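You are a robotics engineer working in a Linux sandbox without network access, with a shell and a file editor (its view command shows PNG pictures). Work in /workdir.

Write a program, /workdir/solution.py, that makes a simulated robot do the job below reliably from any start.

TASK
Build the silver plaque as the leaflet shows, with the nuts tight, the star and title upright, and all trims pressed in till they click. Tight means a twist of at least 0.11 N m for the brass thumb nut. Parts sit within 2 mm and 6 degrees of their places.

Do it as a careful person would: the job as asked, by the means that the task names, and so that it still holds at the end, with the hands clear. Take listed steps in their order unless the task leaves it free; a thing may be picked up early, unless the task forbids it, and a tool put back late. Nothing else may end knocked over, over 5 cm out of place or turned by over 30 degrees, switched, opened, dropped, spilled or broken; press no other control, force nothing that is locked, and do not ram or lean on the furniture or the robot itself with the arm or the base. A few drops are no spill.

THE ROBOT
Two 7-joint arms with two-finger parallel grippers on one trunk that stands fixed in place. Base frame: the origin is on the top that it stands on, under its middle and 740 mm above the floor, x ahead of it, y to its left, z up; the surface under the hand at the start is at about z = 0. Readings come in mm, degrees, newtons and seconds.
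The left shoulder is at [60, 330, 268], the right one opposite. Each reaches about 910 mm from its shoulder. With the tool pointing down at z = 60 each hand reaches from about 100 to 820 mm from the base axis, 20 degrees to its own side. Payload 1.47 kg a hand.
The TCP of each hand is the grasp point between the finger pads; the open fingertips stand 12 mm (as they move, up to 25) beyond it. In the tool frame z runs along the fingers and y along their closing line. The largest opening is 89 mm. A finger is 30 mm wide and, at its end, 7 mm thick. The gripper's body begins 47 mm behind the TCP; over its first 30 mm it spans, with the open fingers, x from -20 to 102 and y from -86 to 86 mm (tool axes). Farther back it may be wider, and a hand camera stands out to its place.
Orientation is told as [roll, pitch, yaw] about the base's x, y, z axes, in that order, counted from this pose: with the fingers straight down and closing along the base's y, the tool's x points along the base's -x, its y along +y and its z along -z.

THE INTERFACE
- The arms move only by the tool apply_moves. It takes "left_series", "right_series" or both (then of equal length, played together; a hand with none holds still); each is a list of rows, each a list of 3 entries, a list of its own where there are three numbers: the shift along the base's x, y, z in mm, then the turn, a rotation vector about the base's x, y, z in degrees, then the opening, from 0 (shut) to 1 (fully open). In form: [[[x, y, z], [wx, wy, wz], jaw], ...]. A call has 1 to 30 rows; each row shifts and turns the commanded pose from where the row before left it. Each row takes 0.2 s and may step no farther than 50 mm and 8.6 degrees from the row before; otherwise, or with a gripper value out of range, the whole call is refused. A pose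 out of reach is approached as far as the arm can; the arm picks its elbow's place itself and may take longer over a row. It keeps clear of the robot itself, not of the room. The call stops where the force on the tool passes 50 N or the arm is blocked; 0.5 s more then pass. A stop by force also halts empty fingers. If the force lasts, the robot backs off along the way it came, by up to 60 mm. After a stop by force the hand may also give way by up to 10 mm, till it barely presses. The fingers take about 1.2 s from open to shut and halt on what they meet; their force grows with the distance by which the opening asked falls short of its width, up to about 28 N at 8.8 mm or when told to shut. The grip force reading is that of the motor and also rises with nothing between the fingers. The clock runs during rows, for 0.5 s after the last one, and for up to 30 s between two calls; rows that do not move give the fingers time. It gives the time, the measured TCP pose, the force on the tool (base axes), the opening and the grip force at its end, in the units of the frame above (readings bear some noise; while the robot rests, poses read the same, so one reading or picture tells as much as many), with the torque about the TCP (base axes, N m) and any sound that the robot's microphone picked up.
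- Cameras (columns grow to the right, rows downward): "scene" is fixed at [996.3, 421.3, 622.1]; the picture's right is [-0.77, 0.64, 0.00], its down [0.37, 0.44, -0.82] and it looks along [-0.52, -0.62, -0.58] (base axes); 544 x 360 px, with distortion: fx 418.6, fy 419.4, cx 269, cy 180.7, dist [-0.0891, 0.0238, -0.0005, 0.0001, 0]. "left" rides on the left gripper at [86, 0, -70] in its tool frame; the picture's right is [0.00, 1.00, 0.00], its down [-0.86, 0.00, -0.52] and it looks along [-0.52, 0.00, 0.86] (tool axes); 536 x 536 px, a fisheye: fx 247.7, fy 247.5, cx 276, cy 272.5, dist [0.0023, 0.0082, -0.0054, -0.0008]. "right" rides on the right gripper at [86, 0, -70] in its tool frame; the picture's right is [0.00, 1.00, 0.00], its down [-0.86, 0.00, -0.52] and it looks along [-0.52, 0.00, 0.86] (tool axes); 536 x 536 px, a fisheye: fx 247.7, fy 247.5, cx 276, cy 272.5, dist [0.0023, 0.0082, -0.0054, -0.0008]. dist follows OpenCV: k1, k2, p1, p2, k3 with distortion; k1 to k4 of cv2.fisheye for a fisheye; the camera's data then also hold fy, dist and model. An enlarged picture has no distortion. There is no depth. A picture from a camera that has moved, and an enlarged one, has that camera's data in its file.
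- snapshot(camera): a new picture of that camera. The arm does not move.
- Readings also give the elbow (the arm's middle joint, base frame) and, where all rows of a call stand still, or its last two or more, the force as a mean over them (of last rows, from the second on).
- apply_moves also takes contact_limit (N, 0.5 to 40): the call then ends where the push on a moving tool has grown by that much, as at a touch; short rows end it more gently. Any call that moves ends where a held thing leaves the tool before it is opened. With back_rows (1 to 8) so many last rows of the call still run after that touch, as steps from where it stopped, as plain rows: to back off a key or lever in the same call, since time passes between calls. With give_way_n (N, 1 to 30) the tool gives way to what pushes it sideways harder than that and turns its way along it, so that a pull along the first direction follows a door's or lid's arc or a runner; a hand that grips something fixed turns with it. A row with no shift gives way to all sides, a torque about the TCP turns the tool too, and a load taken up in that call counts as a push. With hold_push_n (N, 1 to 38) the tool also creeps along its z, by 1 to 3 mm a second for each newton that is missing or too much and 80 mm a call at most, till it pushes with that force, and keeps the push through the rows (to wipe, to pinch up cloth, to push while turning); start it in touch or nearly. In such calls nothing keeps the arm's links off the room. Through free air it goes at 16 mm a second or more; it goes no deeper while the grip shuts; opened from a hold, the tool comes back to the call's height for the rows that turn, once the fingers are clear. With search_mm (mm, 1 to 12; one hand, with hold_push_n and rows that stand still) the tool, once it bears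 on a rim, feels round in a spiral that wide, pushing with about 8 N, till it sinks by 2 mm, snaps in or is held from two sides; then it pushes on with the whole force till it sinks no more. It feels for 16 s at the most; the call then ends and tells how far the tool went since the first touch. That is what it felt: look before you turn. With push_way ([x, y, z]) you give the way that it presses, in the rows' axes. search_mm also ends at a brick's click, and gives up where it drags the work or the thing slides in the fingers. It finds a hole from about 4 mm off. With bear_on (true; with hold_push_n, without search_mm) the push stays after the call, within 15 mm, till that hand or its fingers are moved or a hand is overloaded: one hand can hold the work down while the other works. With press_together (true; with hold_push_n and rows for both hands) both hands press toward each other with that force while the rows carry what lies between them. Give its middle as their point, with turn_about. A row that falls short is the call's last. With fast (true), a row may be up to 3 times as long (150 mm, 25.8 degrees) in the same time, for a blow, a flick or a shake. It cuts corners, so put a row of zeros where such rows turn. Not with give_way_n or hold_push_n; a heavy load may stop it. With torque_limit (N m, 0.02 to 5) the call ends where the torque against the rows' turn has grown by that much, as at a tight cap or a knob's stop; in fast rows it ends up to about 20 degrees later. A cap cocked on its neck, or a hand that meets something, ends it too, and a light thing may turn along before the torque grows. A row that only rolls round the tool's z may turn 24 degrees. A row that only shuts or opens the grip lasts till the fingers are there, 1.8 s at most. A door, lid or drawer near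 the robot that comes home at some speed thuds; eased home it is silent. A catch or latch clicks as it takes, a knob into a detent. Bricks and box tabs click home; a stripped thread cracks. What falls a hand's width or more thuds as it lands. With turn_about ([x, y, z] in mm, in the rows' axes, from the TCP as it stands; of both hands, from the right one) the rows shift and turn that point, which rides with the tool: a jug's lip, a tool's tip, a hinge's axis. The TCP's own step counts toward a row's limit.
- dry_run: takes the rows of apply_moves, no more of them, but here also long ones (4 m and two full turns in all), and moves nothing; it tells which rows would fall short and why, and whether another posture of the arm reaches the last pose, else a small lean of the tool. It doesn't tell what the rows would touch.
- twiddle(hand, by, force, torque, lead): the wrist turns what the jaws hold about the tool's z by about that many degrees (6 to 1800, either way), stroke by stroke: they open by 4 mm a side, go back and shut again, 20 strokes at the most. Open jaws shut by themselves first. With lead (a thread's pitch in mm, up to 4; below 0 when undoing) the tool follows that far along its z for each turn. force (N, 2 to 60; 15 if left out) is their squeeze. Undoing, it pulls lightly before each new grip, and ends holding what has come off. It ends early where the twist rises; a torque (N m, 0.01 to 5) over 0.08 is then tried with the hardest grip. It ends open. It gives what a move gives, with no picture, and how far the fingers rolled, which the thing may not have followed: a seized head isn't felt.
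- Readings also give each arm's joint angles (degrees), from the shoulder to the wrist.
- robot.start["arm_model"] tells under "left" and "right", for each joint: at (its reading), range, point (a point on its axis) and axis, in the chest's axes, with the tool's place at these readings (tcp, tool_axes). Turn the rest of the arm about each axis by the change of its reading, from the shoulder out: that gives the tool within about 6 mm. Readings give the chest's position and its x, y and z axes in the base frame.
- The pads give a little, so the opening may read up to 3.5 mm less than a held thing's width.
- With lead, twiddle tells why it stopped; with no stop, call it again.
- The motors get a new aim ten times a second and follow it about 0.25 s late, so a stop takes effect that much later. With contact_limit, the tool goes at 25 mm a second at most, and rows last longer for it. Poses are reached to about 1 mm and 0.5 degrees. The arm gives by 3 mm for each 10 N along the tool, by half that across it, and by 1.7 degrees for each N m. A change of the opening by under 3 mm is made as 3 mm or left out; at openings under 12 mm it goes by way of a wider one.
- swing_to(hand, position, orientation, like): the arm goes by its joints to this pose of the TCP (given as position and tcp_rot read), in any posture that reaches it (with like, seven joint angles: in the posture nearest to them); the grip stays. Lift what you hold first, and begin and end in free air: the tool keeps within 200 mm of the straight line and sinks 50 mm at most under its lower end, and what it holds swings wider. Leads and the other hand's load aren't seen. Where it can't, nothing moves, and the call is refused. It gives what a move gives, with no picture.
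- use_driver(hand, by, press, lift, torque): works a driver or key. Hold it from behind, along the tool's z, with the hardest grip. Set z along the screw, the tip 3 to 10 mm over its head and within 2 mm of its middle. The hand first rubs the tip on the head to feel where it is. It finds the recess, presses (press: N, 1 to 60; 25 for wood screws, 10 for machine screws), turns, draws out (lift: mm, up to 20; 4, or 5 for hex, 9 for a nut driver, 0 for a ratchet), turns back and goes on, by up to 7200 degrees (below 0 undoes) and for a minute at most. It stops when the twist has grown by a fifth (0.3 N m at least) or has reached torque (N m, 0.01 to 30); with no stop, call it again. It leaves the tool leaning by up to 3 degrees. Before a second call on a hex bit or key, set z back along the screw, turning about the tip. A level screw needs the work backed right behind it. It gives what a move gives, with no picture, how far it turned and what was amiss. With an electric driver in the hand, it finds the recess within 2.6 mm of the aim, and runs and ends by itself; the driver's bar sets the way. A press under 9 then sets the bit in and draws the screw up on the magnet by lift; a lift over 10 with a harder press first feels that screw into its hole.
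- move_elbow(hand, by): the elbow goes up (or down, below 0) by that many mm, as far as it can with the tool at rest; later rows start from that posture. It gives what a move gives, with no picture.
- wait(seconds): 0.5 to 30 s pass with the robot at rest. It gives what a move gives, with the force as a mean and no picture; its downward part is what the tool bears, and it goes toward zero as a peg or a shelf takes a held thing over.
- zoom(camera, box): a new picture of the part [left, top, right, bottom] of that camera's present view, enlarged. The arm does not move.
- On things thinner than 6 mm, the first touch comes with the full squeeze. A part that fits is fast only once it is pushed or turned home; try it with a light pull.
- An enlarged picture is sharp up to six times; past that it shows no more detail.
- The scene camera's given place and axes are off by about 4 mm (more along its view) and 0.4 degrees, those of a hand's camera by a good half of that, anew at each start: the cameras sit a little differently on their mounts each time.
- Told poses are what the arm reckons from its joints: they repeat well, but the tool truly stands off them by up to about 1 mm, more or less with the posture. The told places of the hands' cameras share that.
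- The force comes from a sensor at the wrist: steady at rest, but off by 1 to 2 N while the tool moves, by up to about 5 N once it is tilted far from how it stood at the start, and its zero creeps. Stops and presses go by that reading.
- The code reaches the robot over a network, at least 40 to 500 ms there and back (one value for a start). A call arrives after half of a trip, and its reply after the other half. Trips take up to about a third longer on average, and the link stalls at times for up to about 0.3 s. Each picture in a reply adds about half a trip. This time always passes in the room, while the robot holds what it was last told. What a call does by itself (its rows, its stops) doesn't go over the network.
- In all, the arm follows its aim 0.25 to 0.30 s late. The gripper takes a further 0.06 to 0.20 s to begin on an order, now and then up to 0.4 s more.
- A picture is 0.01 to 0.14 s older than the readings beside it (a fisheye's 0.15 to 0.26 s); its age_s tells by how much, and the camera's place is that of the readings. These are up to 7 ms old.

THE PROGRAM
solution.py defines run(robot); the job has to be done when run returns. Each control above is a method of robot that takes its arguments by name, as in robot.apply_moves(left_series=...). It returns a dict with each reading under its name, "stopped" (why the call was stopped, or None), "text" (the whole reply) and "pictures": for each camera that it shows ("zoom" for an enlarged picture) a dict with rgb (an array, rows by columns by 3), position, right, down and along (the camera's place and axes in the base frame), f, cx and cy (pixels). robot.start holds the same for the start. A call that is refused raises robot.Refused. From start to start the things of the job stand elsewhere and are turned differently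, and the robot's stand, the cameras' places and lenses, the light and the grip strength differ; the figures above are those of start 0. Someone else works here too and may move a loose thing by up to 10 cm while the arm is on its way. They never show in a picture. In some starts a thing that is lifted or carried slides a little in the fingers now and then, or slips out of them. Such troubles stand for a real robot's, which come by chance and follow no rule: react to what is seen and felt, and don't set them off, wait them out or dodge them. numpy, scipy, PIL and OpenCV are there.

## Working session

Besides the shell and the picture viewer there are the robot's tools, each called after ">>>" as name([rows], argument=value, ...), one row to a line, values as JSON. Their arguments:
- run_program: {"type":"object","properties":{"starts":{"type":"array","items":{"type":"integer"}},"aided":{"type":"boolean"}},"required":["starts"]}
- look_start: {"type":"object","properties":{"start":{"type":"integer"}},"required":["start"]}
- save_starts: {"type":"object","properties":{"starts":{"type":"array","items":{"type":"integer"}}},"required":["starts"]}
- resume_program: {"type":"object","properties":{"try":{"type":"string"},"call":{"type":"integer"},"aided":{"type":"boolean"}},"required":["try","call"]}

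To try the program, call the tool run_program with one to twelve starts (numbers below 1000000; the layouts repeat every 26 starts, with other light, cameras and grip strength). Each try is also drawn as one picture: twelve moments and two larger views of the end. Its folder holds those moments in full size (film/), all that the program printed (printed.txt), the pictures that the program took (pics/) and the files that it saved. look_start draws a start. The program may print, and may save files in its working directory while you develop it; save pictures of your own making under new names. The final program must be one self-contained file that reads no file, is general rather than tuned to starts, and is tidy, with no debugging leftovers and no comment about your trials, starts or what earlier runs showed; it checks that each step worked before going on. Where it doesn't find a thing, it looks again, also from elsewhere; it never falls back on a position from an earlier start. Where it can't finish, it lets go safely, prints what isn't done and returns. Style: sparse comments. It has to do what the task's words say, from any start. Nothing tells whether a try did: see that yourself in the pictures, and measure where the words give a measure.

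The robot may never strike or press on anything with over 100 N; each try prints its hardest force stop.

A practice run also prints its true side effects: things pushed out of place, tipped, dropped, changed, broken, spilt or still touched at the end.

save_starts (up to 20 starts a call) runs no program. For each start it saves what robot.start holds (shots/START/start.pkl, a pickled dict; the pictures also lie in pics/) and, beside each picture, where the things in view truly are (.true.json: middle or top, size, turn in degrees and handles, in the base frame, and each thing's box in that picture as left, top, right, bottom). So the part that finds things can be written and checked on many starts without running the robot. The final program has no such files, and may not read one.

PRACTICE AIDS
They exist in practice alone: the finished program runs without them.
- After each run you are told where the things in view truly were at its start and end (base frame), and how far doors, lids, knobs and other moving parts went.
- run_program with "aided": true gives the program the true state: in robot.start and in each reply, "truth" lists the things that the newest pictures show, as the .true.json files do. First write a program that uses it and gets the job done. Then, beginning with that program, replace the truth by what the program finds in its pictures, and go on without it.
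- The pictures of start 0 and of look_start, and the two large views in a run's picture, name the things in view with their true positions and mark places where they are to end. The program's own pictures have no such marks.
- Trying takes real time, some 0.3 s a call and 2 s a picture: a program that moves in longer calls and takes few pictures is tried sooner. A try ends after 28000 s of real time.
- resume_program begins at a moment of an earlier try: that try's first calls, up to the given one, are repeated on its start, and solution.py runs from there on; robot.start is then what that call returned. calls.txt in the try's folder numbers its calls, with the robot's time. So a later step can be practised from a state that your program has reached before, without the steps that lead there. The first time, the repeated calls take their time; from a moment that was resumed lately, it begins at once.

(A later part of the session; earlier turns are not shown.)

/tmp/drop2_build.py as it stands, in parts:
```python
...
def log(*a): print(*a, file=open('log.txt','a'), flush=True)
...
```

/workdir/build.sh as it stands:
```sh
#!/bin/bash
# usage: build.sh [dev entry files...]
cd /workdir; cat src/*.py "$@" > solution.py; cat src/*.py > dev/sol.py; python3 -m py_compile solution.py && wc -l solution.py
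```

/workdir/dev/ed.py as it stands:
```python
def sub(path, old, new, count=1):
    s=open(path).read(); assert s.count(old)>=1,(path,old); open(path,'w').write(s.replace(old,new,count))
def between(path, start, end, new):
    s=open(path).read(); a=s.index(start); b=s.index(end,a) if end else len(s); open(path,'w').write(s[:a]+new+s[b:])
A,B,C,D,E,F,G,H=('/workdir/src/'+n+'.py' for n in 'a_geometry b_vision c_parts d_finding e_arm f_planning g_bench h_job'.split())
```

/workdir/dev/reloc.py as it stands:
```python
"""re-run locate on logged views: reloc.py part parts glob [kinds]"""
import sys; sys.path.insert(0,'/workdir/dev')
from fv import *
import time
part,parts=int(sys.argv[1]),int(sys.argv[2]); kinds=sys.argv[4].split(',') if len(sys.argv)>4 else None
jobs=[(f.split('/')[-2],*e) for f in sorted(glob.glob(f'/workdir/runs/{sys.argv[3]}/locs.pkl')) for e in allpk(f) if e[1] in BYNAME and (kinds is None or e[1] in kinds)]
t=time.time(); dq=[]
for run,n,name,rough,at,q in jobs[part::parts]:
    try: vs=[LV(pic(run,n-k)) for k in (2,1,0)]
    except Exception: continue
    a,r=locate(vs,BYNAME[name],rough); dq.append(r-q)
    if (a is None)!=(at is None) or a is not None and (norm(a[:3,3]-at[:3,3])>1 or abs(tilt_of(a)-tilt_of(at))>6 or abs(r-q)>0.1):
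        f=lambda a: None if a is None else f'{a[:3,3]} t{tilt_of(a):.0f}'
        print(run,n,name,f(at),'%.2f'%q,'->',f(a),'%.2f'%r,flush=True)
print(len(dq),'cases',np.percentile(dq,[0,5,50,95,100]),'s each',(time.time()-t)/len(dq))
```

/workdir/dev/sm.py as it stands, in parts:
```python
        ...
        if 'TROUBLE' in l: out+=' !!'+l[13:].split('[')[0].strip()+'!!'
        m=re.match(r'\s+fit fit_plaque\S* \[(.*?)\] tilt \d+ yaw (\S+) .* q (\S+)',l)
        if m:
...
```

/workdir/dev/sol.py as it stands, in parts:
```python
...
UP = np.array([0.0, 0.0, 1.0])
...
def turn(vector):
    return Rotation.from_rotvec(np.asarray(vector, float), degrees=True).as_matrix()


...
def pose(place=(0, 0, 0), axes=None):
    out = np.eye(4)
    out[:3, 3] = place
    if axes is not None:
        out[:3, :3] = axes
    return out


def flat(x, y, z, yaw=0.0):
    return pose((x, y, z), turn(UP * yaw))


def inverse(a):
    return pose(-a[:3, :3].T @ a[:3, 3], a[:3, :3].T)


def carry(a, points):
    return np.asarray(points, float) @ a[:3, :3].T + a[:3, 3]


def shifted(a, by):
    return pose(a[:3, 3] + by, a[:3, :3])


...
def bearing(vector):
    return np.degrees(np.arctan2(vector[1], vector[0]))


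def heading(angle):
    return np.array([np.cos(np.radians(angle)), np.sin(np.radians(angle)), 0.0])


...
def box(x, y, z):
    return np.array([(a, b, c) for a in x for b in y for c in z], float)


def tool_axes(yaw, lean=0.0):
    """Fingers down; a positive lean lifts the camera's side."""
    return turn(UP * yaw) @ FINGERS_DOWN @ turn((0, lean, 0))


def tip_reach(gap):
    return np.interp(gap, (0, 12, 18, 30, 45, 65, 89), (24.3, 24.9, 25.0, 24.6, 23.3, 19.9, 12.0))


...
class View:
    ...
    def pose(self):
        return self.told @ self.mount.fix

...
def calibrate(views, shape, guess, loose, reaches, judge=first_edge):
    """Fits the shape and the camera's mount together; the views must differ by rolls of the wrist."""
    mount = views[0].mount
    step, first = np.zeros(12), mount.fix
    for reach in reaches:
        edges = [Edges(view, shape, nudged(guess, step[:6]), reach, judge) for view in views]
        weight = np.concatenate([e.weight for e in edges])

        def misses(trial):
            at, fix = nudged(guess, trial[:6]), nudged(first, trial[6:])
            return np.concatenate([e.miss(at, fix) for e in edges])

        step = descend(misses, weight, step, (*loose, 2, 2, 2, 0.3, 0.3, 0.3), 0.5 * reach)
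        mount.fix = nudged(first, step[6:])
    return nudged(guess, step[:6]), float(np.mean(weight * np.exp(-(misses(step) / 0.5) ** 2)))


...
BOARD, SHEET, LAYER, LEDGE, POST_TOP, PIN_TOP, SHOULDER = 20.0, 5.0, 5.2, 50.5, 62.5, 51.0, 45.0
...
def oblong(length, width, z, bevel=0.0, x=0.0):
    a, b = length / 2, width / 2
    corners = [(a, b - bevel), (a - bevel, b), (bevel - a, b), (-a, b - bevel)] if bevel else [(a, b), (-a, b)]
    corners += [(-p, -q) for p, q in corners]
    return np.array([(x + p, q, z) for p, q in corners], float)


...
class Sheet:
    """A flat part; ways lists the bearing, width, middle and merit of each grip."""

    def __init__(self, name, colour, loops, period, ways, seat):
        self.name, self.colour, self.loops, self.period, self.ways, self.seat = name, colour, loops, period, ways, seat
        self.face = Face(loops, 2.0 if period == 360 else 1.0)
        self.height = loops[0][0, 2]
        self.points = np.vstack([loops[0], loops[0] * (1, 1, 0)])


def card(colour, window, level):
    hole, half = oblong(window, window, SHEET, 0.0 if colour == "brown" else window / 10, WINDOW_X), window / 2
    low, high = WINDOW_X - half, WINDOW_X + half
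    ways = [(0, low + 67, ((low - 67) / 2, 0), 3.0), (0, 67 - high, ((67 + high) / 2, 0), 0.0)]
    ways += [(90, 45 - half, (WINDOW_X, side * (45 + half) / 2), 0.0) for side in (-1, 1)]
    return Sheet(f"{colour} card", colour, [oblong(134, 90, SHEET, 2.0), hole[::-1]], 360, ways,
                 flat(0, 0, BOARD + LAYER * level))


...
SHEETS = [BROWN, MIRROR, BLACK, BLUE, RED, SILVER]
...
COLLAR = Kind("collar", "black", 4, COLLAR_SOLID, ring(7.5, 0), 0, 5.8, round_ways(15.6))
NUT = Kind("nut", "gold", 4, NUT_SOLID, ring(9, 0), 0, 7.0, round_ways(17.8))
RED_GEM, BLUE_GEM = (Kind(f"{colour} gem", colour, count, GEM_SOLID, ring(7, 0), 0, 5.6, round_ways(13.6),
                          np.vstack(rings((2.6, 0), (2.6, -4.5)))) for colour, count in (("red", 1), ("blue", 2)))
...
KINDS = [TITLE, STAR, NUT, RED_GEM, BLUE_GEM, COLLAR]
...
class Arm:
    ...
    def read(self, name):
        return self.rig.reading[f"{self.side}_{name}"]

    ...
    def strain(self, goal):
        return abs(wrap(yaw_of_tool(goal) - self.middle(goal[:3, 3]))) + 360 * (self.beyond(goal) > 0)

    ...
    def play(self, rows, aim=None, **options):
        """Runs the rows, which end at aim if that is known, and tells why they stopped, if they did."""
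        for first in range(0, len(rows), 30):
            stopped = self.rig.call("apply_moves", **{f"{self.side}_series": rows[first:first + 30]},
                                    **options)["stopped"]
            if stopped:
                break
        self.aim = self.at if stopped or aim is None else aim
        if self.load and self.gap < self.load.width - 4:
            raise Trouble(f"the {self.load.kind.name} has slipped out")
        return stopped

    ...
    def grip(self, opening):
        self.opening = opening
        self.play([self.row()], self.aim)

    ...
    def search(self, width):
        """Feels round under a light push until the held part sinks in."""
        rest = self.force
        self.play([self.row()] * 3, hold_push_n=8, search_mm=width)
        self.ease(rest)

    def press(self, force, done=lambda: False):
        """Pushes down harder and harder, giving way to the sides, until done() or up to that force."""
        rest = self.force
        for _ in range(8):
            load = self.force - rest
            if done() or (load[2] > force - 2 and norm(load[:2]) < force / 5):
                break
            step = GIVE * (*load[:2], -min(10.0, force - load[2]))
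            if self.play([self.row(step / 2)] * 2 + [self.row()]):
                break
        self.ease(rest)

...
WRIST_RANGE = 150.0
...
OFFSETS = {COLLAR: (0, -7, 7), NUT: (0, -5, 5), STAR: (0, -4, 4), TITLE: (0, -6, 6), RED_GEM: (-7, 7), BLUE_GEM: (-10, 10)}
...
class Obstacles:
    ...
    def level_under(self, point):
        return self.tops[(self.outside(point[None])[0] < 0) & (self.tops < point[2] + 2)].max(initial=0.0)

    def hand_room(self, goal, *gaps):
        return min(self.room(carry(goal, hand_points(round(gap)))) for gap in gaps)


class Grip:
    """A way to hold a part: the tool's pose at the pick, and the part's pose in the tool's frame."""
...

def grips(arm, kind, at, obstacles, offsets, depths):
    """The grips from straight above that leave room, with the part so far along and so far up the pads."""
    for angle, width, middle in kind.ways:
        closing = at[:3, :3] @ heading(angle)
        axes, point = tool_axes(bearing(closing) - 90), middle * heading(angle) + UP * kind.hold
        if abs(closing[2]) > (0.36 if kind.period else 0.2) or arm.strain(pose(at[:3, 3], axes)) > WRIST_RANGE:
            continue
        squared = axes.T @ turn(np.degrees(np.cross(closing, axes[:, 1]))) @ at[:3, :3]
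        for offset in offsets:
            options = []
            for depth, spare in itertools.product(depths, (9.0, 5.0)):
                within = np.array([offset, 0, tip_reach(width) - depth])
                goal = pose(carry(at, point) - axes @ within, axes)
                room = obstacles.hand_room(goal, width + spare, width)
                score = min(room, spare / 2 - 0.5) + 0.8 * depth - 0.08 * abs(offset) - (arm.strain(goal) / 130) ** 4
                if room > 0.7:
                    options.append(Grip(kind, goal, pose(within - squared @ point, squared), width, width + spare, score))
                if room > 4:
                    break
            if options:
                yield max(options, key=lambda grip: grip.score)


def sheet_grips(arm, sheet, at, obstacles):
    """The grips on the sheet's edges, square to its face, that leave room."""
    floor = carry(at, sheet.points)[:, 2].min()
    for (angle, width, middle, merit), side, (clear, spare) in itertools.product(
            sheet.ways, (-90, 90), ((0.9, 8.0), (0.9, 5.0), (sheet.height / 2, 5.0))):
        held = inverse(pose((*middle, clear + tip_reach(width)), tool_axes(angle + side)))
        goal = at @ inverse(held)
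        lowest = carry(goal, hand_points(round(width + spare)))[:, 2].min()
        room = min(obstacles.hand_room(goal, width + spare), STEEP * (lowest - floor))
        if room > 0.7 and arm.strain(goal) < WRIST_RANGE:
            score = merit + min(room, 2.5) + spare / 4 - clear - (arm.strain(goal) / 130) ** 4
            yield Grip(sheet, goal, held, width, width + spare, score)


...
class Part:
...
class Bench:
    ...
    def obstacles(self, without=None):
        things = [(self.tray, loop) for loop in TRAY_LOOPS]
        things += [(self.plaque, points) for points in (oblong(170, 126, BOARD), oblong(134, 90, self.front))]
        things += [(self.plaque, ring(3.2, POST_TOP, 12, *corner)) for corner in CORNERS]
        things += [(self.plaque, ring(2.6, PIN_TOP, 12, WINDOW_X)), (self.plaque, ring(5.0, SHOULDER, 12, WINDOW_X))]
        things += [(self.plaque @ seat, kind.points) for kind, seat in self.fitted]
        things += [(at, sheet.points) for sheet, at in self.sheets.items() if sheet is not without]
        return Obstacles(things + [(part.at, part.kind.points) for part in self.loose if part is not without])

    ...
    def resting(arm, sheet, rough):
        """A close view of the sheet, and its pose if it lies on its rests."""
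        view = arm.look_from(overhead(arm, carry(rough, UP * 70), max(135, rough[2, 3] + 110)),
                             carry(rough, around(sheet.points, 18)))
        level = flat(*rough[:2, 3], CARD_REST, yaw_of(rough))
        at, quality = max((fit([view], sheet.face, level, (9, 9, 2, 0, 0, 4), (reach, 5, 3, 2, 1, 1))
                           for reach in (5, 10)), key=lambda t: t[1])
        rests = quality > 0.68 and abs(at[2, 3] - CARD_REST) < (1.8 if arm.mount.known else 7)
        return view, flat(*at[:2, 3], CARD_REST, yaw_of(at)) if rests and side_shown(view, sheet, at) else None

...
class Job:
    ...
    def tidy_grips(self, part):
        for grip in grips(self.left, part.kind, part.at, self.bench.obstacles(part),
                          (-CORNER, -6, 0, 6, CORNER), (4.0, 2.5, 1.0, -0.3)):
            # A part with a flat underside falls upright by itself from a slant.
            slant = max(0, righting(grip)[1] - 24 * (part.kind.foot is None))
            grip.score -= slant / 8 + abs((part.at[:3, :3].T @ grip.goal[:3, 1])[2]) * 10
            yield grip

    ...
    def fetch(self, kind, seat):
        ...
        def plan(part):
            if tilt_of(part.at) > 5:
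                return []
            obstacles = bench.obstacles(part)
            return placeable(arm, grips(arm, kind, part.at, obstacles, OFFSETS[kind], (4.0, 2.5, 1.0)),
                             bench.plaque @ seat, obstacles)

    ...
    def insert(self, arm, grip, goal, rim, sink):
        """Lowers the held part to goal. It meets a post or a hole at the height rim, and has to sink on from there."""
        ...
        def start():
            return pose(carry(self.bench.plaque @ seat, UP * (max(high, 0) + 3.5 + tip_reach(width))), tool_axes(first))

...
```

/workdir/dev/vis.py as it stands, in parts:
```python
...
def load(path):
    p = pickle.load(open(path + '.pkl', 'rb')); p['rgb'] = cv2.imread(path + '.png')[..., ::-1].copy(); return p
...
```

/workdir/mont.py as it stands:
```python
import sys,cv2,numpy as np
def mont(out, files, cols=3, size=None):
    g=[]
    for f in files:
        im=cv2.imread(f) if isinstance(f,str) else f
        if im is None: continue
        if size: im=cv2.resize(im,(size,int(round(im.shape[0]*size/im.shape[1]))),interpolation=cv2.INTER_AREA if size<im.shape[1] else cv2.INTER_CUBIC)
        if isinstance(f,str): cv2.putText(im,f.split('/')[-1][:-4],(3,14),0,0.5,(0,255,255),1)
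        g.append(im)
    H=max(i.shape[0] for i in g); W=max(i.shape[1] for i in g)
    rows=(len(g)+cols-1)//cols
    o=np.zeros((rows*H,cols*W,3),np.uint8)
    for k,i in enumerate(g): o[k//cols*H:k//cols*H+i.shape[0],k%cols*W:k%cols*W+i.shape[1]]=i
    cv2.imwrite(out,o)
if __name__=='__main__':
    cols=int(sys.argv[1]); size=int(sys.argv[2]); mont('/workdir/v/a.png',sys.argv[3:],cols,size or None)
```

```bash
cd /workdir && for f in runs/0[123]*/log.txt; do grep -m1 "hardest at" $f | cut -c1-75 | sed "s|^|$f |" | tr '\n' ' '; grep -o "hardest at [0-9]* N" $f | tail -1; done | grep hardest | tail -24; sed -n 1946,1955p runs/033_start14/log.txt | cut -c1-170; sed -n 1966,1975p runs/033_start14/log.txt | cut -c1-170; cat dev/fv.py | head -40
```

```text
runs/033_start14/log.txt #1561 2951s l play2<press<insert 3 [454.9, -17.9, 78.3] [0.1, -0.1, 85.2] F hardest at 86 N
   pic 507_look_from
   fit fit_plaque<see_plaque<bring [431.05  12.65  -0.85] tilt 0 yaw -175.6 d [ 0.26  0.1  -0.85  0.    0.    0.09] q 0.81
   fit fit_plaque<see_plaque<bring [431.05  12.65  -0.85] tilt 0 yaw -175.6 d [ 0.26  0.1  -0.85  0.    0.    0.09] q 0.81
#1553 2941s l play2<go<travel 6 [455.7, -17.0, 109.3] [0.1, 0.0, 85.3] F [-0.7, -0.6, 0.9] Tz -0.01 gap 14.1 19.3 q [41, 19, 0, 113, 0, 48, -54] 
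   pic 508_check_held
   fit check_held<bring<bring2 [-9.48 -0.23 27.  ] tilt 180 yaw 0.0 d [ 0.12 -0.23  0.    0.    0.    0.  ] q 0.82
   fit check_held<bring<bring2 [-10.69  -0.23  28.3 ] tilt 179 yaw -135.0 d [-1.09 -0.23  1.3   0.    0.79  0.  ] q 0.82
   pic 509_sight
   fit sight<bring<bring2 [430.87  12.29   0.  ] tilt 0 yaw -175.8 d [-0.19 -0.36  0.    0.    0.   -0.28] q 0.75
   fit sight<bring<bring2 [430.87  12.29   0.  ] tilt 0 yaw -175.8 d [-0.19 -0.36  0.    0.    0.   -0.28] q 0.74
   pic 510_look_from
   fit fit_plaque<see_plaque<check_trim [431.54  13.97  -0.98] tilt 0 yaw -175.0 d [-0.26 -0.46 -0.98  0.    0.    0.89] q 0.75
   fit fit_plaque<see_plaque<check_trim [431.54  13.97  -0.98] tilt 0 yaw -175.0 d [-0.26 -0.46 -0.98  0.    0.    0.89] q 0.75
   pic 511_check_trim
   fit check_trim<put_trim [457.32  -6.04  45.8 ] tilt 0 yaw -175.0 d [-0.06 -0.21  0.    0.    0.    0.  ] q 0.77
#1568 2970s l play2<go<travel 15 [457.3, -6.6, 93.4] [0.1, 0.0, -174.9] F [-0.6, -1.0, 1.2] Tz -0.01 gap 0.0 22.8 q [49, 20, -10, 115, 5, 45, 42] ['stops so far: 1, the h
#1569 2972s l play2<feel<touch 9 [457.0, -6.6, 81.3] [0.0, 0.0, -174.9] F [-0.9, -0.7, 2.0] Tz -0.01 gap 0.0 23.2 q [49, 21, -9, 116, 5, 44, 42] ['stops so far: 1, the ha
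#1570 2974s l play2<feel<rise 4 [456.8, -6.5, 95.5] [0.1, 0.0, -174.9] F [-0.5, -0.7, 0.7] Tz -0.01 gap 0.0 22.4 q [49, 19, -10, 115, 4, 45, 42] ['stops so far: 1, the ha
==== step 21 blue gem after call 1570 real 5075
#1571 2977s l play2<go<travel 13 [402.1, 144.3, 79.7] [-0.1, -0.1, 124.6] F [-0.6, -1.0, 1.2] Tz -0.01 gap 22.9 0.1 q [39, 0, -10, 145, 0, 35, -27] ['stops so far: 1, the
"""overlay logged fits: fv.py run picno [picno...]"""
import sys; sys.path.insert(0,'/workdir/dev')
from dbg import *
def allpk(f):
    out=[]
    with open(f,'rb') as h:
        while True:
            try: out.append(pickle.load(h))
            except EOFError: return out
def pic(run,n): return glob.glob(f'/workdir/runs/{run}/{n:03d}_*.view')[0]
import json
def JV(path):
    d=json.load(open(path.replace('.png','.json'))); d['rgb']=cv2.imread(path)[...,::-1].copy(); d.setdefault('model',None); return View(d,Mount())
```

```bash
cd /workdir && python3 mont.py 3 560 runs/033_start14/508_*.png runs/033_start14/509_*.png runs/033_start14/511_*.png && ls v/ | head; cat mont.py | tail -5
```

```text
a.png
b.png
c.png
scenes0.png
scenes1.png
scenes2.png
    o=np.zeros((rows*H,cols*W,3),np.uint8)
    for k,i in enumerate(g): o[k//cols*H:k//cols*H+i.shape[0],k%cols*W:k%cols*W+i.shape[1]]=i
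    cv2.imwrite(out,o)
if __name__=='__main__':
    cols=int(sys.argv[1]); size=int(sys.argv[2]); mont('/workdir/v/a.png',sys.argv[3:],cols,size or None)
```

View /workdir/v/a.png

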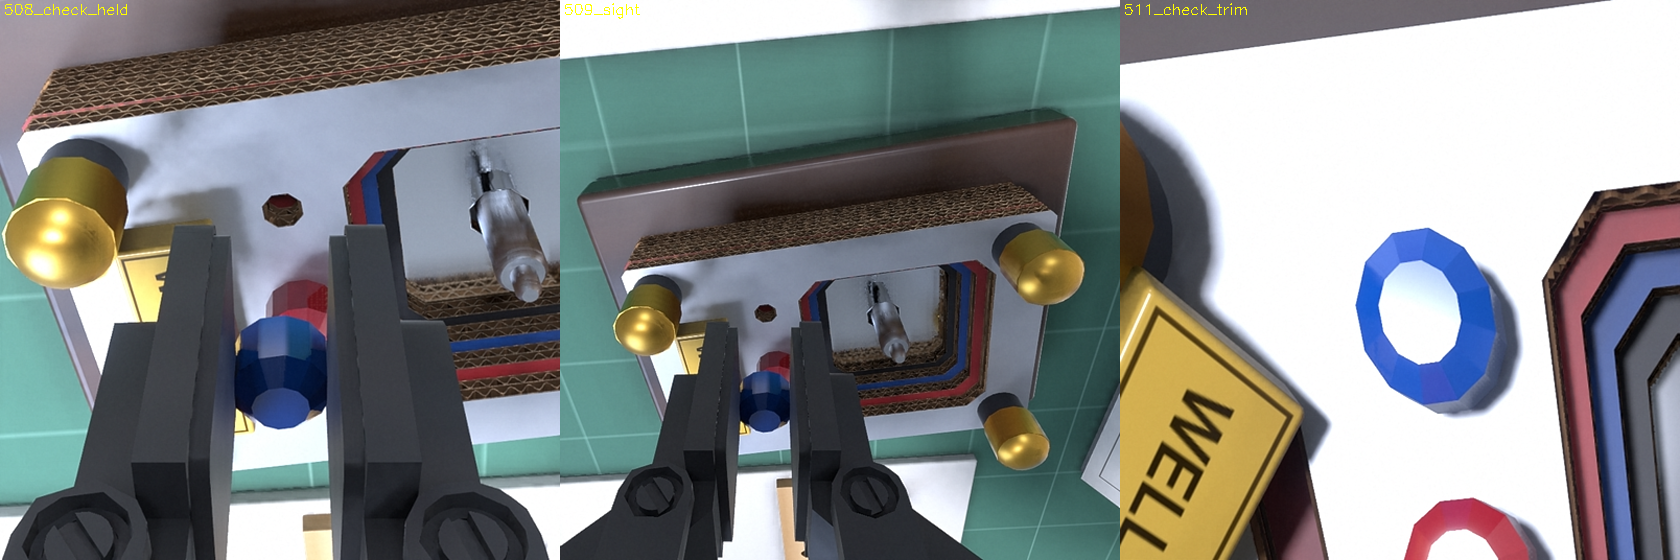

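```bash
cd /workdir && python3 - <<'E'
import glob,re
n=0
for f in sorted(glob.glob('runs/0[123]*/log.txt')):
    L=open(f).read().split('\n')
    for i,l in enumerate(L):
        if l.startswith('!!!!') and ('slipped' in l or 'shifted in' in l) and 'card' not in l and 'mirror' not in l:
            p=[x for x in L[:i] if x.startswith('#')][-1]
            m=re.match(r'#(\d+) \S+ (\w) (\S+) (\d+) (\[.*?\])',p)
            row=re.search(r'stopped in row (\d+)',p)
            kind=l.split('the ')[1].split(' has')[0]
            nxt=[x for x in L[i:i+400] if 'LOCATE '+kind in x][:1]
            print(f[5:-8],kind,'slip' if 'slipped' in l else 'shift',m.group(3),row and row.group(1),'/',m.group(4),m.group(5),'->',nxt[0][10+len(kind):70] if nxt else '')
E
grep -l "" runs/0[12]*/log.txt | wc -l
```

```text
023_start39 nut slip go<travel<set_down 21 / 24 [556.5, 229.7, 110.9] ->  [533.75 259.56  14.32] tilt 88 yaw -54.2 q 0.78 from [53
023_start42 collar slip go<travel<look_from 7 / 10 [494.2, 139.2, 125.0] ->  [525.18 139.     7.49] tilt 90 yaw 165.2 q 0.61 from 
033_start22 red gem slip play2<go<travel 5 / 11 [354.6, 95.4, 111.3] ->  [424.87  49.43  11.11] tilt 135 yaw -1.6 q 0.79 from
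44
```

```bash
cd /workdir && ls -d runs/0[12]* runs/030* | sed 's/_start.*//' | uniq -c | tr '\n' ' '; echo; for f in runs/0[12]*/printed.txt runs/030*/printed.txt; do s=$(grep -h "slipped\|shifted in" $f | sed 's/.*: the //; s/ has slipped out//' | tr '\n' ','); [ -n "$s" ] && echo "${f:5:12} $s"; done
```

```text
      1 runs/010       1 runs/011       1 runs/012       6 runs/013       1 runs/014       1 runs/015       1 runs/016       1 runs/017       4 runs/018       8 runs/019       1 runs/020       1 runs/021       8 runs/022      12 runs/023       1 runs/024       1 runs/025       1 runs/026       1 runs/027       1 runs/028       1 runs/029       1 runs/030 
019_start32/ brown card,
019_start36/ black card,
019_start38/ mirror tile,
022_start1/p brown card,
022_start22/ brown card,
023_start39/ nut,brown card,red card,
023_start40/ red card,silver card,
023_start42/ silver card,collar,
023_start45/ red card,
```

```bash
cd /workdir && cp -r src /tmp/src_v32b && python3 - <<'E'
import sys; sys.path.insert(0,'dev')
from ed import *
sub(G,"(1.8 if arm.mount.known else 7)","(1.8 if arm.mount.known else 11)")
sub(B,"(*loose, 2, 2, 2, 0.3, 0.3, 0.3)","(*loose, 2, 2, 3, 0.3, 0.3, 0.3)")
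sub(E,"if self.play([self.row(step / 2)] * 2 + [self.row()]):","if self.play([self.row(step / 2)] * 2 + [self.row()], contact_limit=22):")
E
for s in 5 9 14 24 1 17 20; do echo "== $s"; awk '/DROP title/{f=1;print substr($0,1,110)} /pic /{p=$2} f&&/LOCATE title|LOCATE star/{print p, substr($0,1,110); n++} /====/{f=0} n>2{exit}' runs/033_start$s/log.txt; done; cat dev/reloc.py | head -40
```

```text
== 5
   DROP title at [448.3 -42.   95.5] in plaque [-45.58   0.31  95.5 ]
== 9
   DROP title at [508.8  63.2  87.9] in plaque [-45.32   1.26  87.9 ]
== 14
   DROP title at [474.6  22.9 109.4] in plaque [-44.41  -6.9  109.4 ]
== 24
   DROP title at [439.2 -64.3  88.6] in plaque [-44.63  -0.03  88.6 ]
== 1
   DROP title at [369.9 -50.7 111.9] in plaque [-44.97   0.5  111.9 ]
450_look_from    LOCATE title [378.49 -37.27  50.59] tilt 2 yaw 1.9 q 0.84 from [376.45 -36.97  50.8 ]
== 17
== 20
   DROP title at [377.8  30.5  80.3] in plaque [-44.75  -0.    80.3 ]
278_look_from    LOCATE title [378.21  30.66  46.65] tilt 2 yaw -5.9 q 0.92 from [376.87  30.5   50.8 ]cat: dev/reloc.py: No such file or directory
```

```bash
cd /workdir && F=""; for s in 5 9 14 24; do p=$(awk '/DROP title/{f=1} f&&/pic .*on_plaque/{print $2; exit}' runs/033_start$s/log.txt); F="$F runs/033_start$s/$p.png"; done; echo $F; python3 mont.py 4 480 $F; cat dev/dbg.py | head -50; sed -n 12,60p dev/fv.py
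```

```text
runs/033_start5/213_on_plaque.png runs/033_start9/245_on_plaque.png runs/033_start14/251_on_plaque.png runs/033_start24/162_on_plaque.png
import sys; sys.path.insert(0,'/workdir'); sys.path.insert(0,'/workdir/dev')
from sol import *
import pickle, glob, json
from vis import load, loadj
from mont import mont
np.set_printoptions(precision=2, suppress=True, linewidth=160)
def V(path, mount): return View(load(path), mount)
def overlay(view, items, k=1, crop=None):
    im = cv2.resize(view.rgb[..., 2::-1].astype(np.uint8), None, fx=k, fy=k, interpolation=cv2.INTER_CUBIC)
    allp=[]
    for (shape, at), col in zip(items, [(0,255,255),(255,0,255),(0,0,255),(255,255,0)]*9):
        p, t = shape.contour(carry(inverse(at), view.place)); u = (view.project(carry(at, p)) + .5) * k - .5; allp.append(u)
        for q in u:
            if abs(q).max()<1e4: cv2.circle(im, tuple(int(round(v*8)) for v in q), 5, col, -1, cv2.LINE_AA, 3)
    if crop:
        u=np.concatenate(allp); c=(u.min(0)+u.max(0))/2; r=(u.max(0)-u.min(0)).max()/2*crop
        im=cv2.getRectSubPix(im,(int(2*r),int(2*r)),tuple(map(float,c)))
    return im
def p6(a): return np.r_[a[:3,3], turn_of(a[:3,:3])]
def show(ims, cols=3, size=500): mont('/workdir/v/a.png', ims, cols, size)
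def rect(hx,hy,c=0,cx=0,cy=0,z=0):
    p=[(hx,hy-c),(hx-c,hy),(-hx+c,hy),(-hx,hy-c),(-hx,-hy+c),(-hx+c,-hy),(hx-c,-hy),(hx,-hy+c)] if c else [(hx,hy),(-hx,hy),(-hx,-hy),(hx,-hy)]
    return np.array([(x+cx,y+cy,z) for x,y in p],float)
def rectify(view, at, x0,x1,y0,y1,z=0,res=0.1,grid=5):
    X,Y=np.meshgrid(np.arange(x0,x1,res),np.arange(y1,y0,-res))
    im=cv2.remap(view.rgb,*view.project(carry(at,np.stack([X,Y,X*0+z],-1))).astype(np.float32).transpose(2,0,1),cv2.INTER_CUBIC)
    im=np.clip(im,0,255).astype(np.uint8)[...,::-1].copy()
    if grid:
        for x in np.arange(np.ceil(x0/grid)*grid,x1,grid):
            for y in np.arange(np.ceil(y0/grid)*grid,y1,grid):
                cv2.circle(im,(int(round((x-x0)/res)),int(round((y1-y)/res))),2 if (x%(2*grid)==0 and y%(2*grid)==0) else 1,(0,255,255) if x or y else (0,0,255),-1)
    return im
def LV(path, mount=None):
    d=pickle.load(open(path.replace('.png','').replace('.view','')+'.view','rb')); v=View.__new__(View)
    v.rgb=cv2.imread(path.replace('.png','').replace('.view','')+'.png')[...,::-1].astype(np.float32); v.lens=d['lens']; v.told=d['told']; v.tool=d['tool']
    v.hidden=None if d['hidden'] is None else cv2.imdecode(d['hidden'],0)
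    if mount is None: mount=Mount(); mount.fix=d['fix']; mount.white=d.get('white',mount.white)
    v.mount=mount; v.blurs={}; return v
def rundir(i): return f'/workdir/runs/005_start{i}' if i<2 else f'/workdir/runs/006_start{i}' if i<14 else f'/workdir/runs/007_start{i}'

import sol
BYNAME={k.name:k for k in sol.KINDS}
def captures(run):
    found,white=pickle.load(open(run+'/found.pkl','rb'))
    for n,(k,s,a) in enumerate(found):
        vs=[LV(f) for f in sorted(glob.glob(f'{run}/*_p{n:02d}_*.view'))]
        for v in vs: v.mount.white=white
        yield n,BYNAME[k],a,vs
def JV(path):
    d=json.load(open(path.replace('.png','.json'))); d['rgb']=cv2.imread(path)[...,::-1].copy(); d.setdefault('model',None); return View(d,Mount())
```

View /workdir/v/a.png

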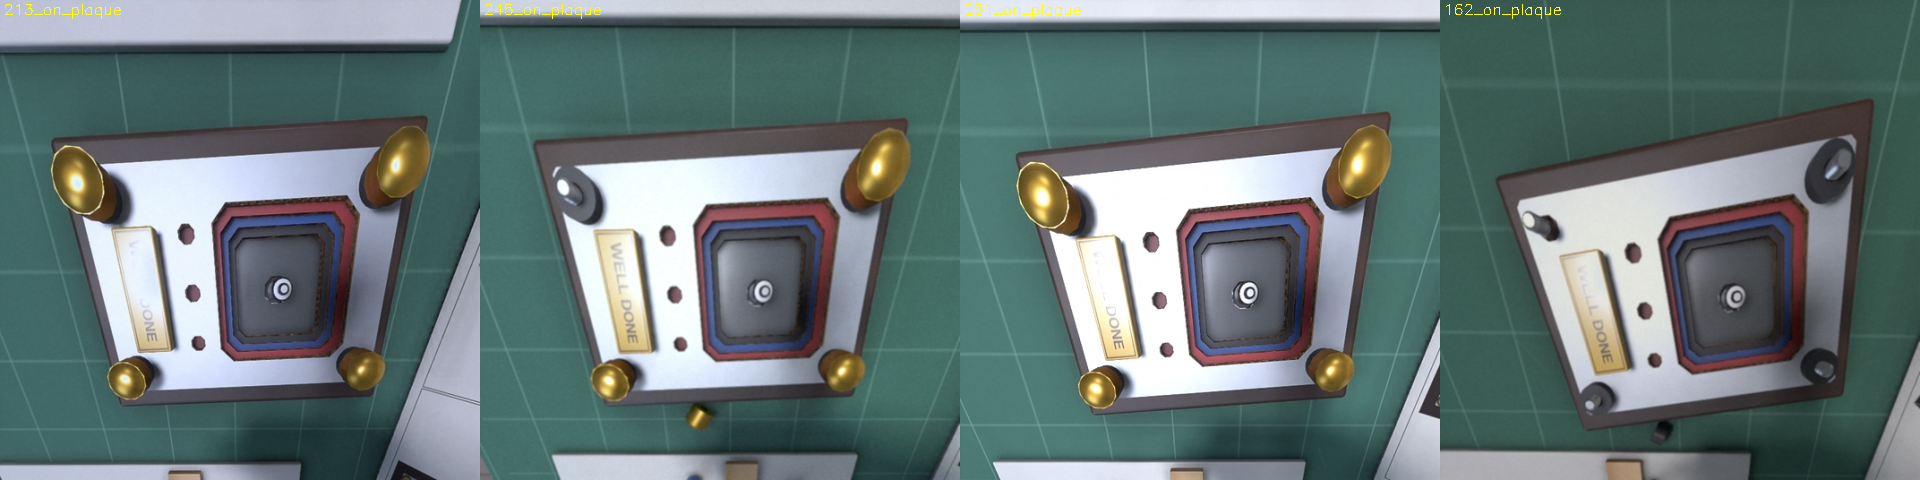

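```bash
cd /workdir && cat > dev/fails.py <<'E'
"""fails.py prefix: the steps that failed, with the last place of that kind in the plaque's frame"""
import sys; sys.path.insert(0,'/workdir/dev')
from fv import *
import re
for d in sorted(glob.glob(f'/workdir/runs/{sys.argv[1]}_*')):
    try: L=open(d+'/log.txt').read().split('\n')
    except OSError: continue
    steps=[i for i,l in enumerate(L) if l.startswith('====')]
    for a,b in zip(steps,steps[1:]):
        T=[l for l in L[a:b] if l.startswith('!!!!')]
        if len(T)<int(sys.argv[2] if len(sys.argv)>2 else 6): continue
        n=int(L[a].split()[2]); name=L[a].split(' after')[0].split(None,3)[3]
        st=pickle.load(open(f'{d}/state{n:02d}.pkl','rb')); P=st['plaque']
        pic_=None; last=[]
        for l in L[a:b]:
            if l.startswith('   pic'): pic_=l.split()[1][:3]
            if 'LOCATE '+name in l:
                v=np.array([float(x) for x in re.search(r'\[(.*?)\]',l).group(1).split()]) if '[' in l.split('from')[0] else None
                if v is not None: last.append(f"{pic_} {carry(inverse(P),v).round().astype(int).tolist()} "+re.search(r'tilt.*q \S+',l).group(0))
        msgs=[re.sub(r" \[.*",'',t[13:]) for t in T]
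        print(d.split('/')[-1],n,name,'|',' ; '.join(f'{m}*{msgs.count(m)}' for m in dict.fromkeys(msgs)),'|',last[-1:] )
E
python3 dev/fails.py 033
```

```text
033_start1 12 collar | the collar lies where it cannot be gripped*6 ; dropped on purpose*1 | ['423 [-13, 201, 7] tilt 0 yaw 0.0 q 0.81']
033_start12 2 readying the right hand | no card shows well enough to check the camera by*7 | []
033_start14 18 title | dropped on purpose*1 ; no title is to be seen*6 | []
033_start14 19 red gem | dropped on purpose*1 ; the fingers met something over the red gem*6 | ['446 [-23, 0, 46] tilt 0 yaw 0.0 q 0.80']
033_start17 10 collar | dropped on purpose*1 ; the collar is 8.1 mm off its height*2 ; the collar is 8.0 mm off its height*2 ; the collar is 8.4 mm off its height*1 ; the collar is 8.2 mm off its height*1 | ['112 [-57, -40, 51] tilt 70 yaw -172.6 q 0.43']
033_start17 21 blue gem | dropped on purpose*1 ; the blue gem lies where it cannot be gripped*6 | ['365 [-67, -72, 7] tilt 91 yaw 1.2 q 0.74']
033_start20 17 nut | dropped on purpose*1 ; the nut does not go in*6 | ['254 [-48, 299, 10] tilt 0 yaw 0.0 q 0.84']
033_start22 10 collar | dropped on purpose*1 ; the collar is 8.6 mm off its height*3 ; the collar is 8.7 mm off its height*1 ; the collar is 8.5 mm off its height*1 ; the collar is 8.4 mm off its height*1 | []
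033_start22 19 red gem | the red gem is no longer where it was*1 ; dropped on purpose*1 ; the red gem has slipped out*1 ; the red gem lies where it cannot be gripped*4 | ['261 [11, -83, 11] tilt 135 yaw -1.5 q 0.76']
033_start22 21 blue gem | dropped on purpose*1 ; no blue gem is to be seen*6 | []
033_start24 13 collar | the collar lies where it cannot be gripped*7 | ['124 [-40, -73, 8] tilt 84 yaw 152.5 q 0.60']
033_start24 18 title | dropped on purpose*1 ; no title is to be seen*6 | []
033_start24 19 red gem | dropped on purpose*1 ; the fingers met something over the red gem*6 | ['357 [-24, 1, 47] tilt 0 yaw 0.0 q 0.76']
033_start24 21 blue gem | no blue gem is to be seen*7 | []
033_start3 16 nut | the nut lies where it cannot be gripped*7 | ['170 [19, -74, 0] tilt 0 yaw 0.0 q 0.75']
033_start3 22 star | dropped on purpose*1 ; no star is to be seen*6 | []
033_start5 18 title | dropped on purpose*1 ; no title is to be seen*6 | []
033_start5 19 red gem | dropped on purpose*1 ; the red gem does not go in*1 ; the red gem is not in its place*1 ; the red gem lies where it cannot be gripped*4 | ['447 [-2, 8, 29] tilt 40 yaw -33.5 q 0.69']
033_start5 20 blue gem | dropped on purpose*1 ; the blue gem is not in its place*1 ; the blue gem lies where it cannot be gripped*5 | ['677 [-17, 16, 32] tilt 91 yaw 95.6 q 0.67']
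033_start5 22 star | dropped on purpose*1 ; the plaque is not where it was*6 | ['876 [11, -141, 6] tilt 0 yaw 30.4 q 0.91']
033_start6 12 collar | dropped on purpose*1 ; no collar is to be seen*4 ; the fingers missed the collar*2 | ['239 [58, 34, 52] tilt 82 yaw -15.4 q 0.51']
033_start8 19 red gem | dropped on purpose*1 ; the red gem lies where it cannot be gripped*6 | ['283 [-25, -76, 7] tilt 91 yaw 171.8 q 0.79']
033_start8 21 blue gem | the blue gem lies where it cannot be gripped*7 | ['413 [35, -15, 32] tilt 89 yaw -8.1 q 0.74']
033_start9 17 nut | dropped on purpose*1 ; the nut lies where it cannot be gripped*6 | ['211 [-18, -71, 8] tilt 88 yaw 56.7 q 0.73']
033_start9 18 title | dropped on purpose*1 ; no title is to be seen*6 | []
033_start9 19 red gem | dropped on purpose*1 ; the fingers met something over the red gem*6 | ['440 [-24, 0, 47] tilt 0 yaw 0.0 q 0.80']
```

View /workdir/start0/pics/000_scene.png

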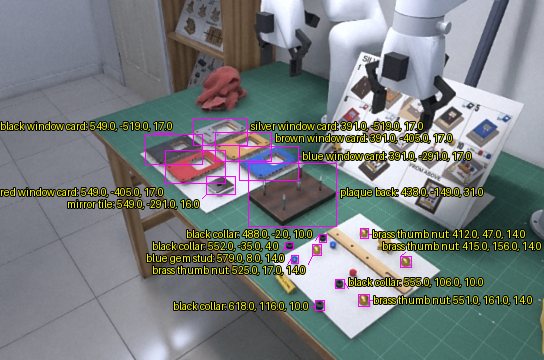

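```bash
cd /workdir; python3 - <<'E'
import json,glob
for s in (0,3,5,6,12,22,24):
    try: t=json.load(open(glob.glob(f'shots/{s}/pics/*scene.true.json')[0]))
    except Exception as e: print(s,e); continue
    if s==0: print([ (x['name']) for x in (t if isinstance(t,list) else t['things'])])
    print(s,[{k:v for k,v in x.items() if k!='box'} for x in (t if isinstance(t,list) else t['things']) if any(w in x['name'] for w in ('leaf','stand','cloth','tray'))])
E
```

```text
['plaque back', 'brown window card', 'black window card', 'blue window card', 'red window card', 'silver window card', 'mirror tile', 'black collar', 'black collar', 'black collar', 'black collar', 'brass thumb nut', 'brass thumb nut', 'brass thumb nut', 'brass thumb nut', 'blue gem stud']
0 []
3 []
5 []
6 []
12 []
22 []
24 []
```

```bash
cd /workdir && python3 - <<'E'
import sys; sys.path.insert(0,'dev')
from ed import *
sub(C,'''    """A flat part; ways lists the bearing, width, middle and merit of each grip."""

    def __init__(self, name, colour, loops, period, ways, seat):
''','''    """A flat part; ways lists the bearing, width, middle and merit of each grip, and bars the pieces of its face."""

    def __init__(self, name, colour, loops, period, ways, seat, bars=None):
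''')
sub(C,'''        self.points = np.vstack([loops[0], loops[0] * (1, 1, 0)])
''','''        self.points, self.bars = np.vstack([loops[0], loops[0] * (1, 1, 0)]), bars or loops[:1]
''')
sub(C,'''    return Sheet(f"{colour} card", colour, [oblong(134, 90, SHEET, 2.0), hole[::-1]], 360, ways,
                 flat(0, 0, BOARD + LAYER * level))''','''    bars = [box(x, y, [SHEET]) for x, y in (((-67, low), (-45, 45)), ((high, 67), (-45, 45)),
                                            ((low, high), (-45, -half)), ((low, high), (half, 45)))]
    return Sheet(f"{colour} card", colour, [oblong(134, 90, SHEET, 2.0), hole[::-1]], 360, ways,
                 flat(0, 0, BOARD + LAYER * level), bars)''')
sub(G,'''        things += [(self.plaque, points) for points in (oblong(170, 126, BOARD), oblong(134, 90, self.front))]
''','''        things += [(self.plaque, oblong(170, 126, BOARD))]
        things += [(self.plaque @ sheet.seat, bar) for sheet in self.laid for bar in sheet.bars]
''')
between(F,'def grips(arm','def sheet_grips','''def square_holds(kind, at):
    """(the tool's axes, the part's axes and its point between the pads, width) of the holds that square the part."""
    for angle, width, middle in kind.ways:
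        closing = at[:3, :3] @ heading(angle)
        if abs(closing[2]) < (0.36 if kind.period else 0.2):
            axes = tool_axes(bearing(closing) - 90)
            squared = axes.T @ turn(np.degrees(np.cross(closing, axes[:, 1]))) @ at[:3, :3]
            yield axes, squared, middle * heading(angle) + UP * kind.hold, width


def any_holds(kind, at):
    """The same for holds on whatever sides the part turns to the fingers."""
    for axes in map(tool_axes, range(0, 360, 10)):
        lies = axes.T @ at[:3, :3]
        points = kind.points @ lies.T
        yield axes, lies, (points.min(0) + points.max(0)) / 2 @ lies, np.ptp(points[:, 1])


def grips(arm, kind, at, holds, obstacles, offsets, depths):
    """The grips from straight above that leave room, with the part so far along and so far up the pads."""
    for (axes, lies, point, width), offset in itertools.product(holds(kind, at), offsets):
        options = []
        for depth, spare in itertools.product(depths, (9.0, 5.0)):
            within = np.array([offset, 0, tip_reach(width) - depth])
            goal = pose(carry(at, point) - axes @ within, axes)
            if arm.strain(goal) > WRIST_RANGE:
                break
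            room = obstacles.hand_room(goal, width + spare, width)
            score = min(room, spare / 2 - 0.5) + 0.8 * depth - 0.08 * abs(offset) - (arm.strain(goal) / 130) ** 4
            if room > 0.7:
                options.append(Grip(kind, goal, pose(within - lies @ point, lies), width, width + spare, score))
            if room > 4:
                break
        if options:
            yield max(options, key=lambda grip: grip.score)


''')
sub(H,'grips(self.left, part.kind, part.at, self.bench.obstacles(part),','grips(self.left, part.kind, part.at, square_holds, self.bench.obstacles(part),')
sub(H,'grips(arm, kind, part.at, obstacles, OFFSETS','grips(arm, kind, part.at, square_holds, obstacles, OFFSETS')
E
./build.sh; cat > dev/cover.py <<'E'
"""share of random landing poses that have a grip"""
import sys; sys.path.insert(0,'/workdir/dev')
from fv import *
import time
class R:
    Refused=Exception
    def __init__(s): s.start=pickle.load(open('/workdir/shots/0/start.pkl','rb'))
def job_at(run,n):
    job=Job(R()); d=pickle.load(open(f'/workdir/runs/{run}/state{n:02d}.pkl','rb')); b=job.bench; N={k.name:k for k in KINDS+SHEETS}
    b.plaque,b.tray=d['plaque'],d['tray']; b.sheets={N[n]:a for n,a in d['sheets'].items()}; b.laid=[N[n] for n in d['laid']]; b.fitted=[(N[n],s) for n,s in d['fitted']]
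    b.loose=[Part(N[n],a,q) for n,a,q,m in d['loose']]; return job
def landing(job,kind,xy,floor,rng):
    tilt=rng.choice({COLLAR:[0,90],NUT:[0,90,90]}.get(kind,[46,90,90,135,180]))
    at=pose((0,0,0),turn(UP*rng.uniform(0,360))@turn((0,tilt,0))); p=carry(at,kind.points)
    return shifted(at,np.r_[carry(job.bench.plaque,(*xy,0))[:2]-carry(at,kind.middle)[:2],floor-p[:,2].min()])
if __name__=='__main__':
    rng=np.random.default_rng(0)
    for run in ('033_start8','033_start3'):
      job=job_at(run,21); ob=job.bench.obstacles()
      for zone,draw,floor in (('gap',lambda:(rng.uniform(-85,85),rng.uniform(-82,-70)),0),('ledge',lambda:(rng.uniform(-80,80),rng.uniform(-62,-52)),20),('card',lambda:(rng.uniform(-66,66),rng.uniform(-44,44)),45.8),('window',lambda:(19+rng.uniform(-16,16),rng.uniform(-16,16)),24)):
        n=a=b=0; t=time.time()
        while n<20:
            kind=[COLLAR,NUT,BLUE_GEM][n%3]; at=landing(job,kind,draw(),floor,rng)
            if ob.room(carry(at,kind.points)+UP*0.1)<0 or abs(ob.level_under(carry(at,kind.middle))-floor)>1: continue
            n+=1
            A=any(True for _ in grips(job.left,kind,at,square_holds,ob,(-11,-6,0,6,11),(4,2.5,1,-.3))); a+=A
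            b+=A or any(True for _ in grips(job.left,kind,at,any_holds,ob,(-11,0,11),(2.5,1,-.3)))
        print(run,zone,n,a,b,round(time.time()-t))
E
python3 dev/cover.py
```

```text
2015 solution.py
033_start8 gap 20 10 17 31
033_start8 ledge 20 15 20 12
033_start8 card 20 14 19 7
033_start8 window 20 1 2 97
033_start3 gap 20 11 18 22
033_start3 ledge 20 12 20 14
033_start3 card 20 17 20 5
033_start3 window 20 4 13 48
```

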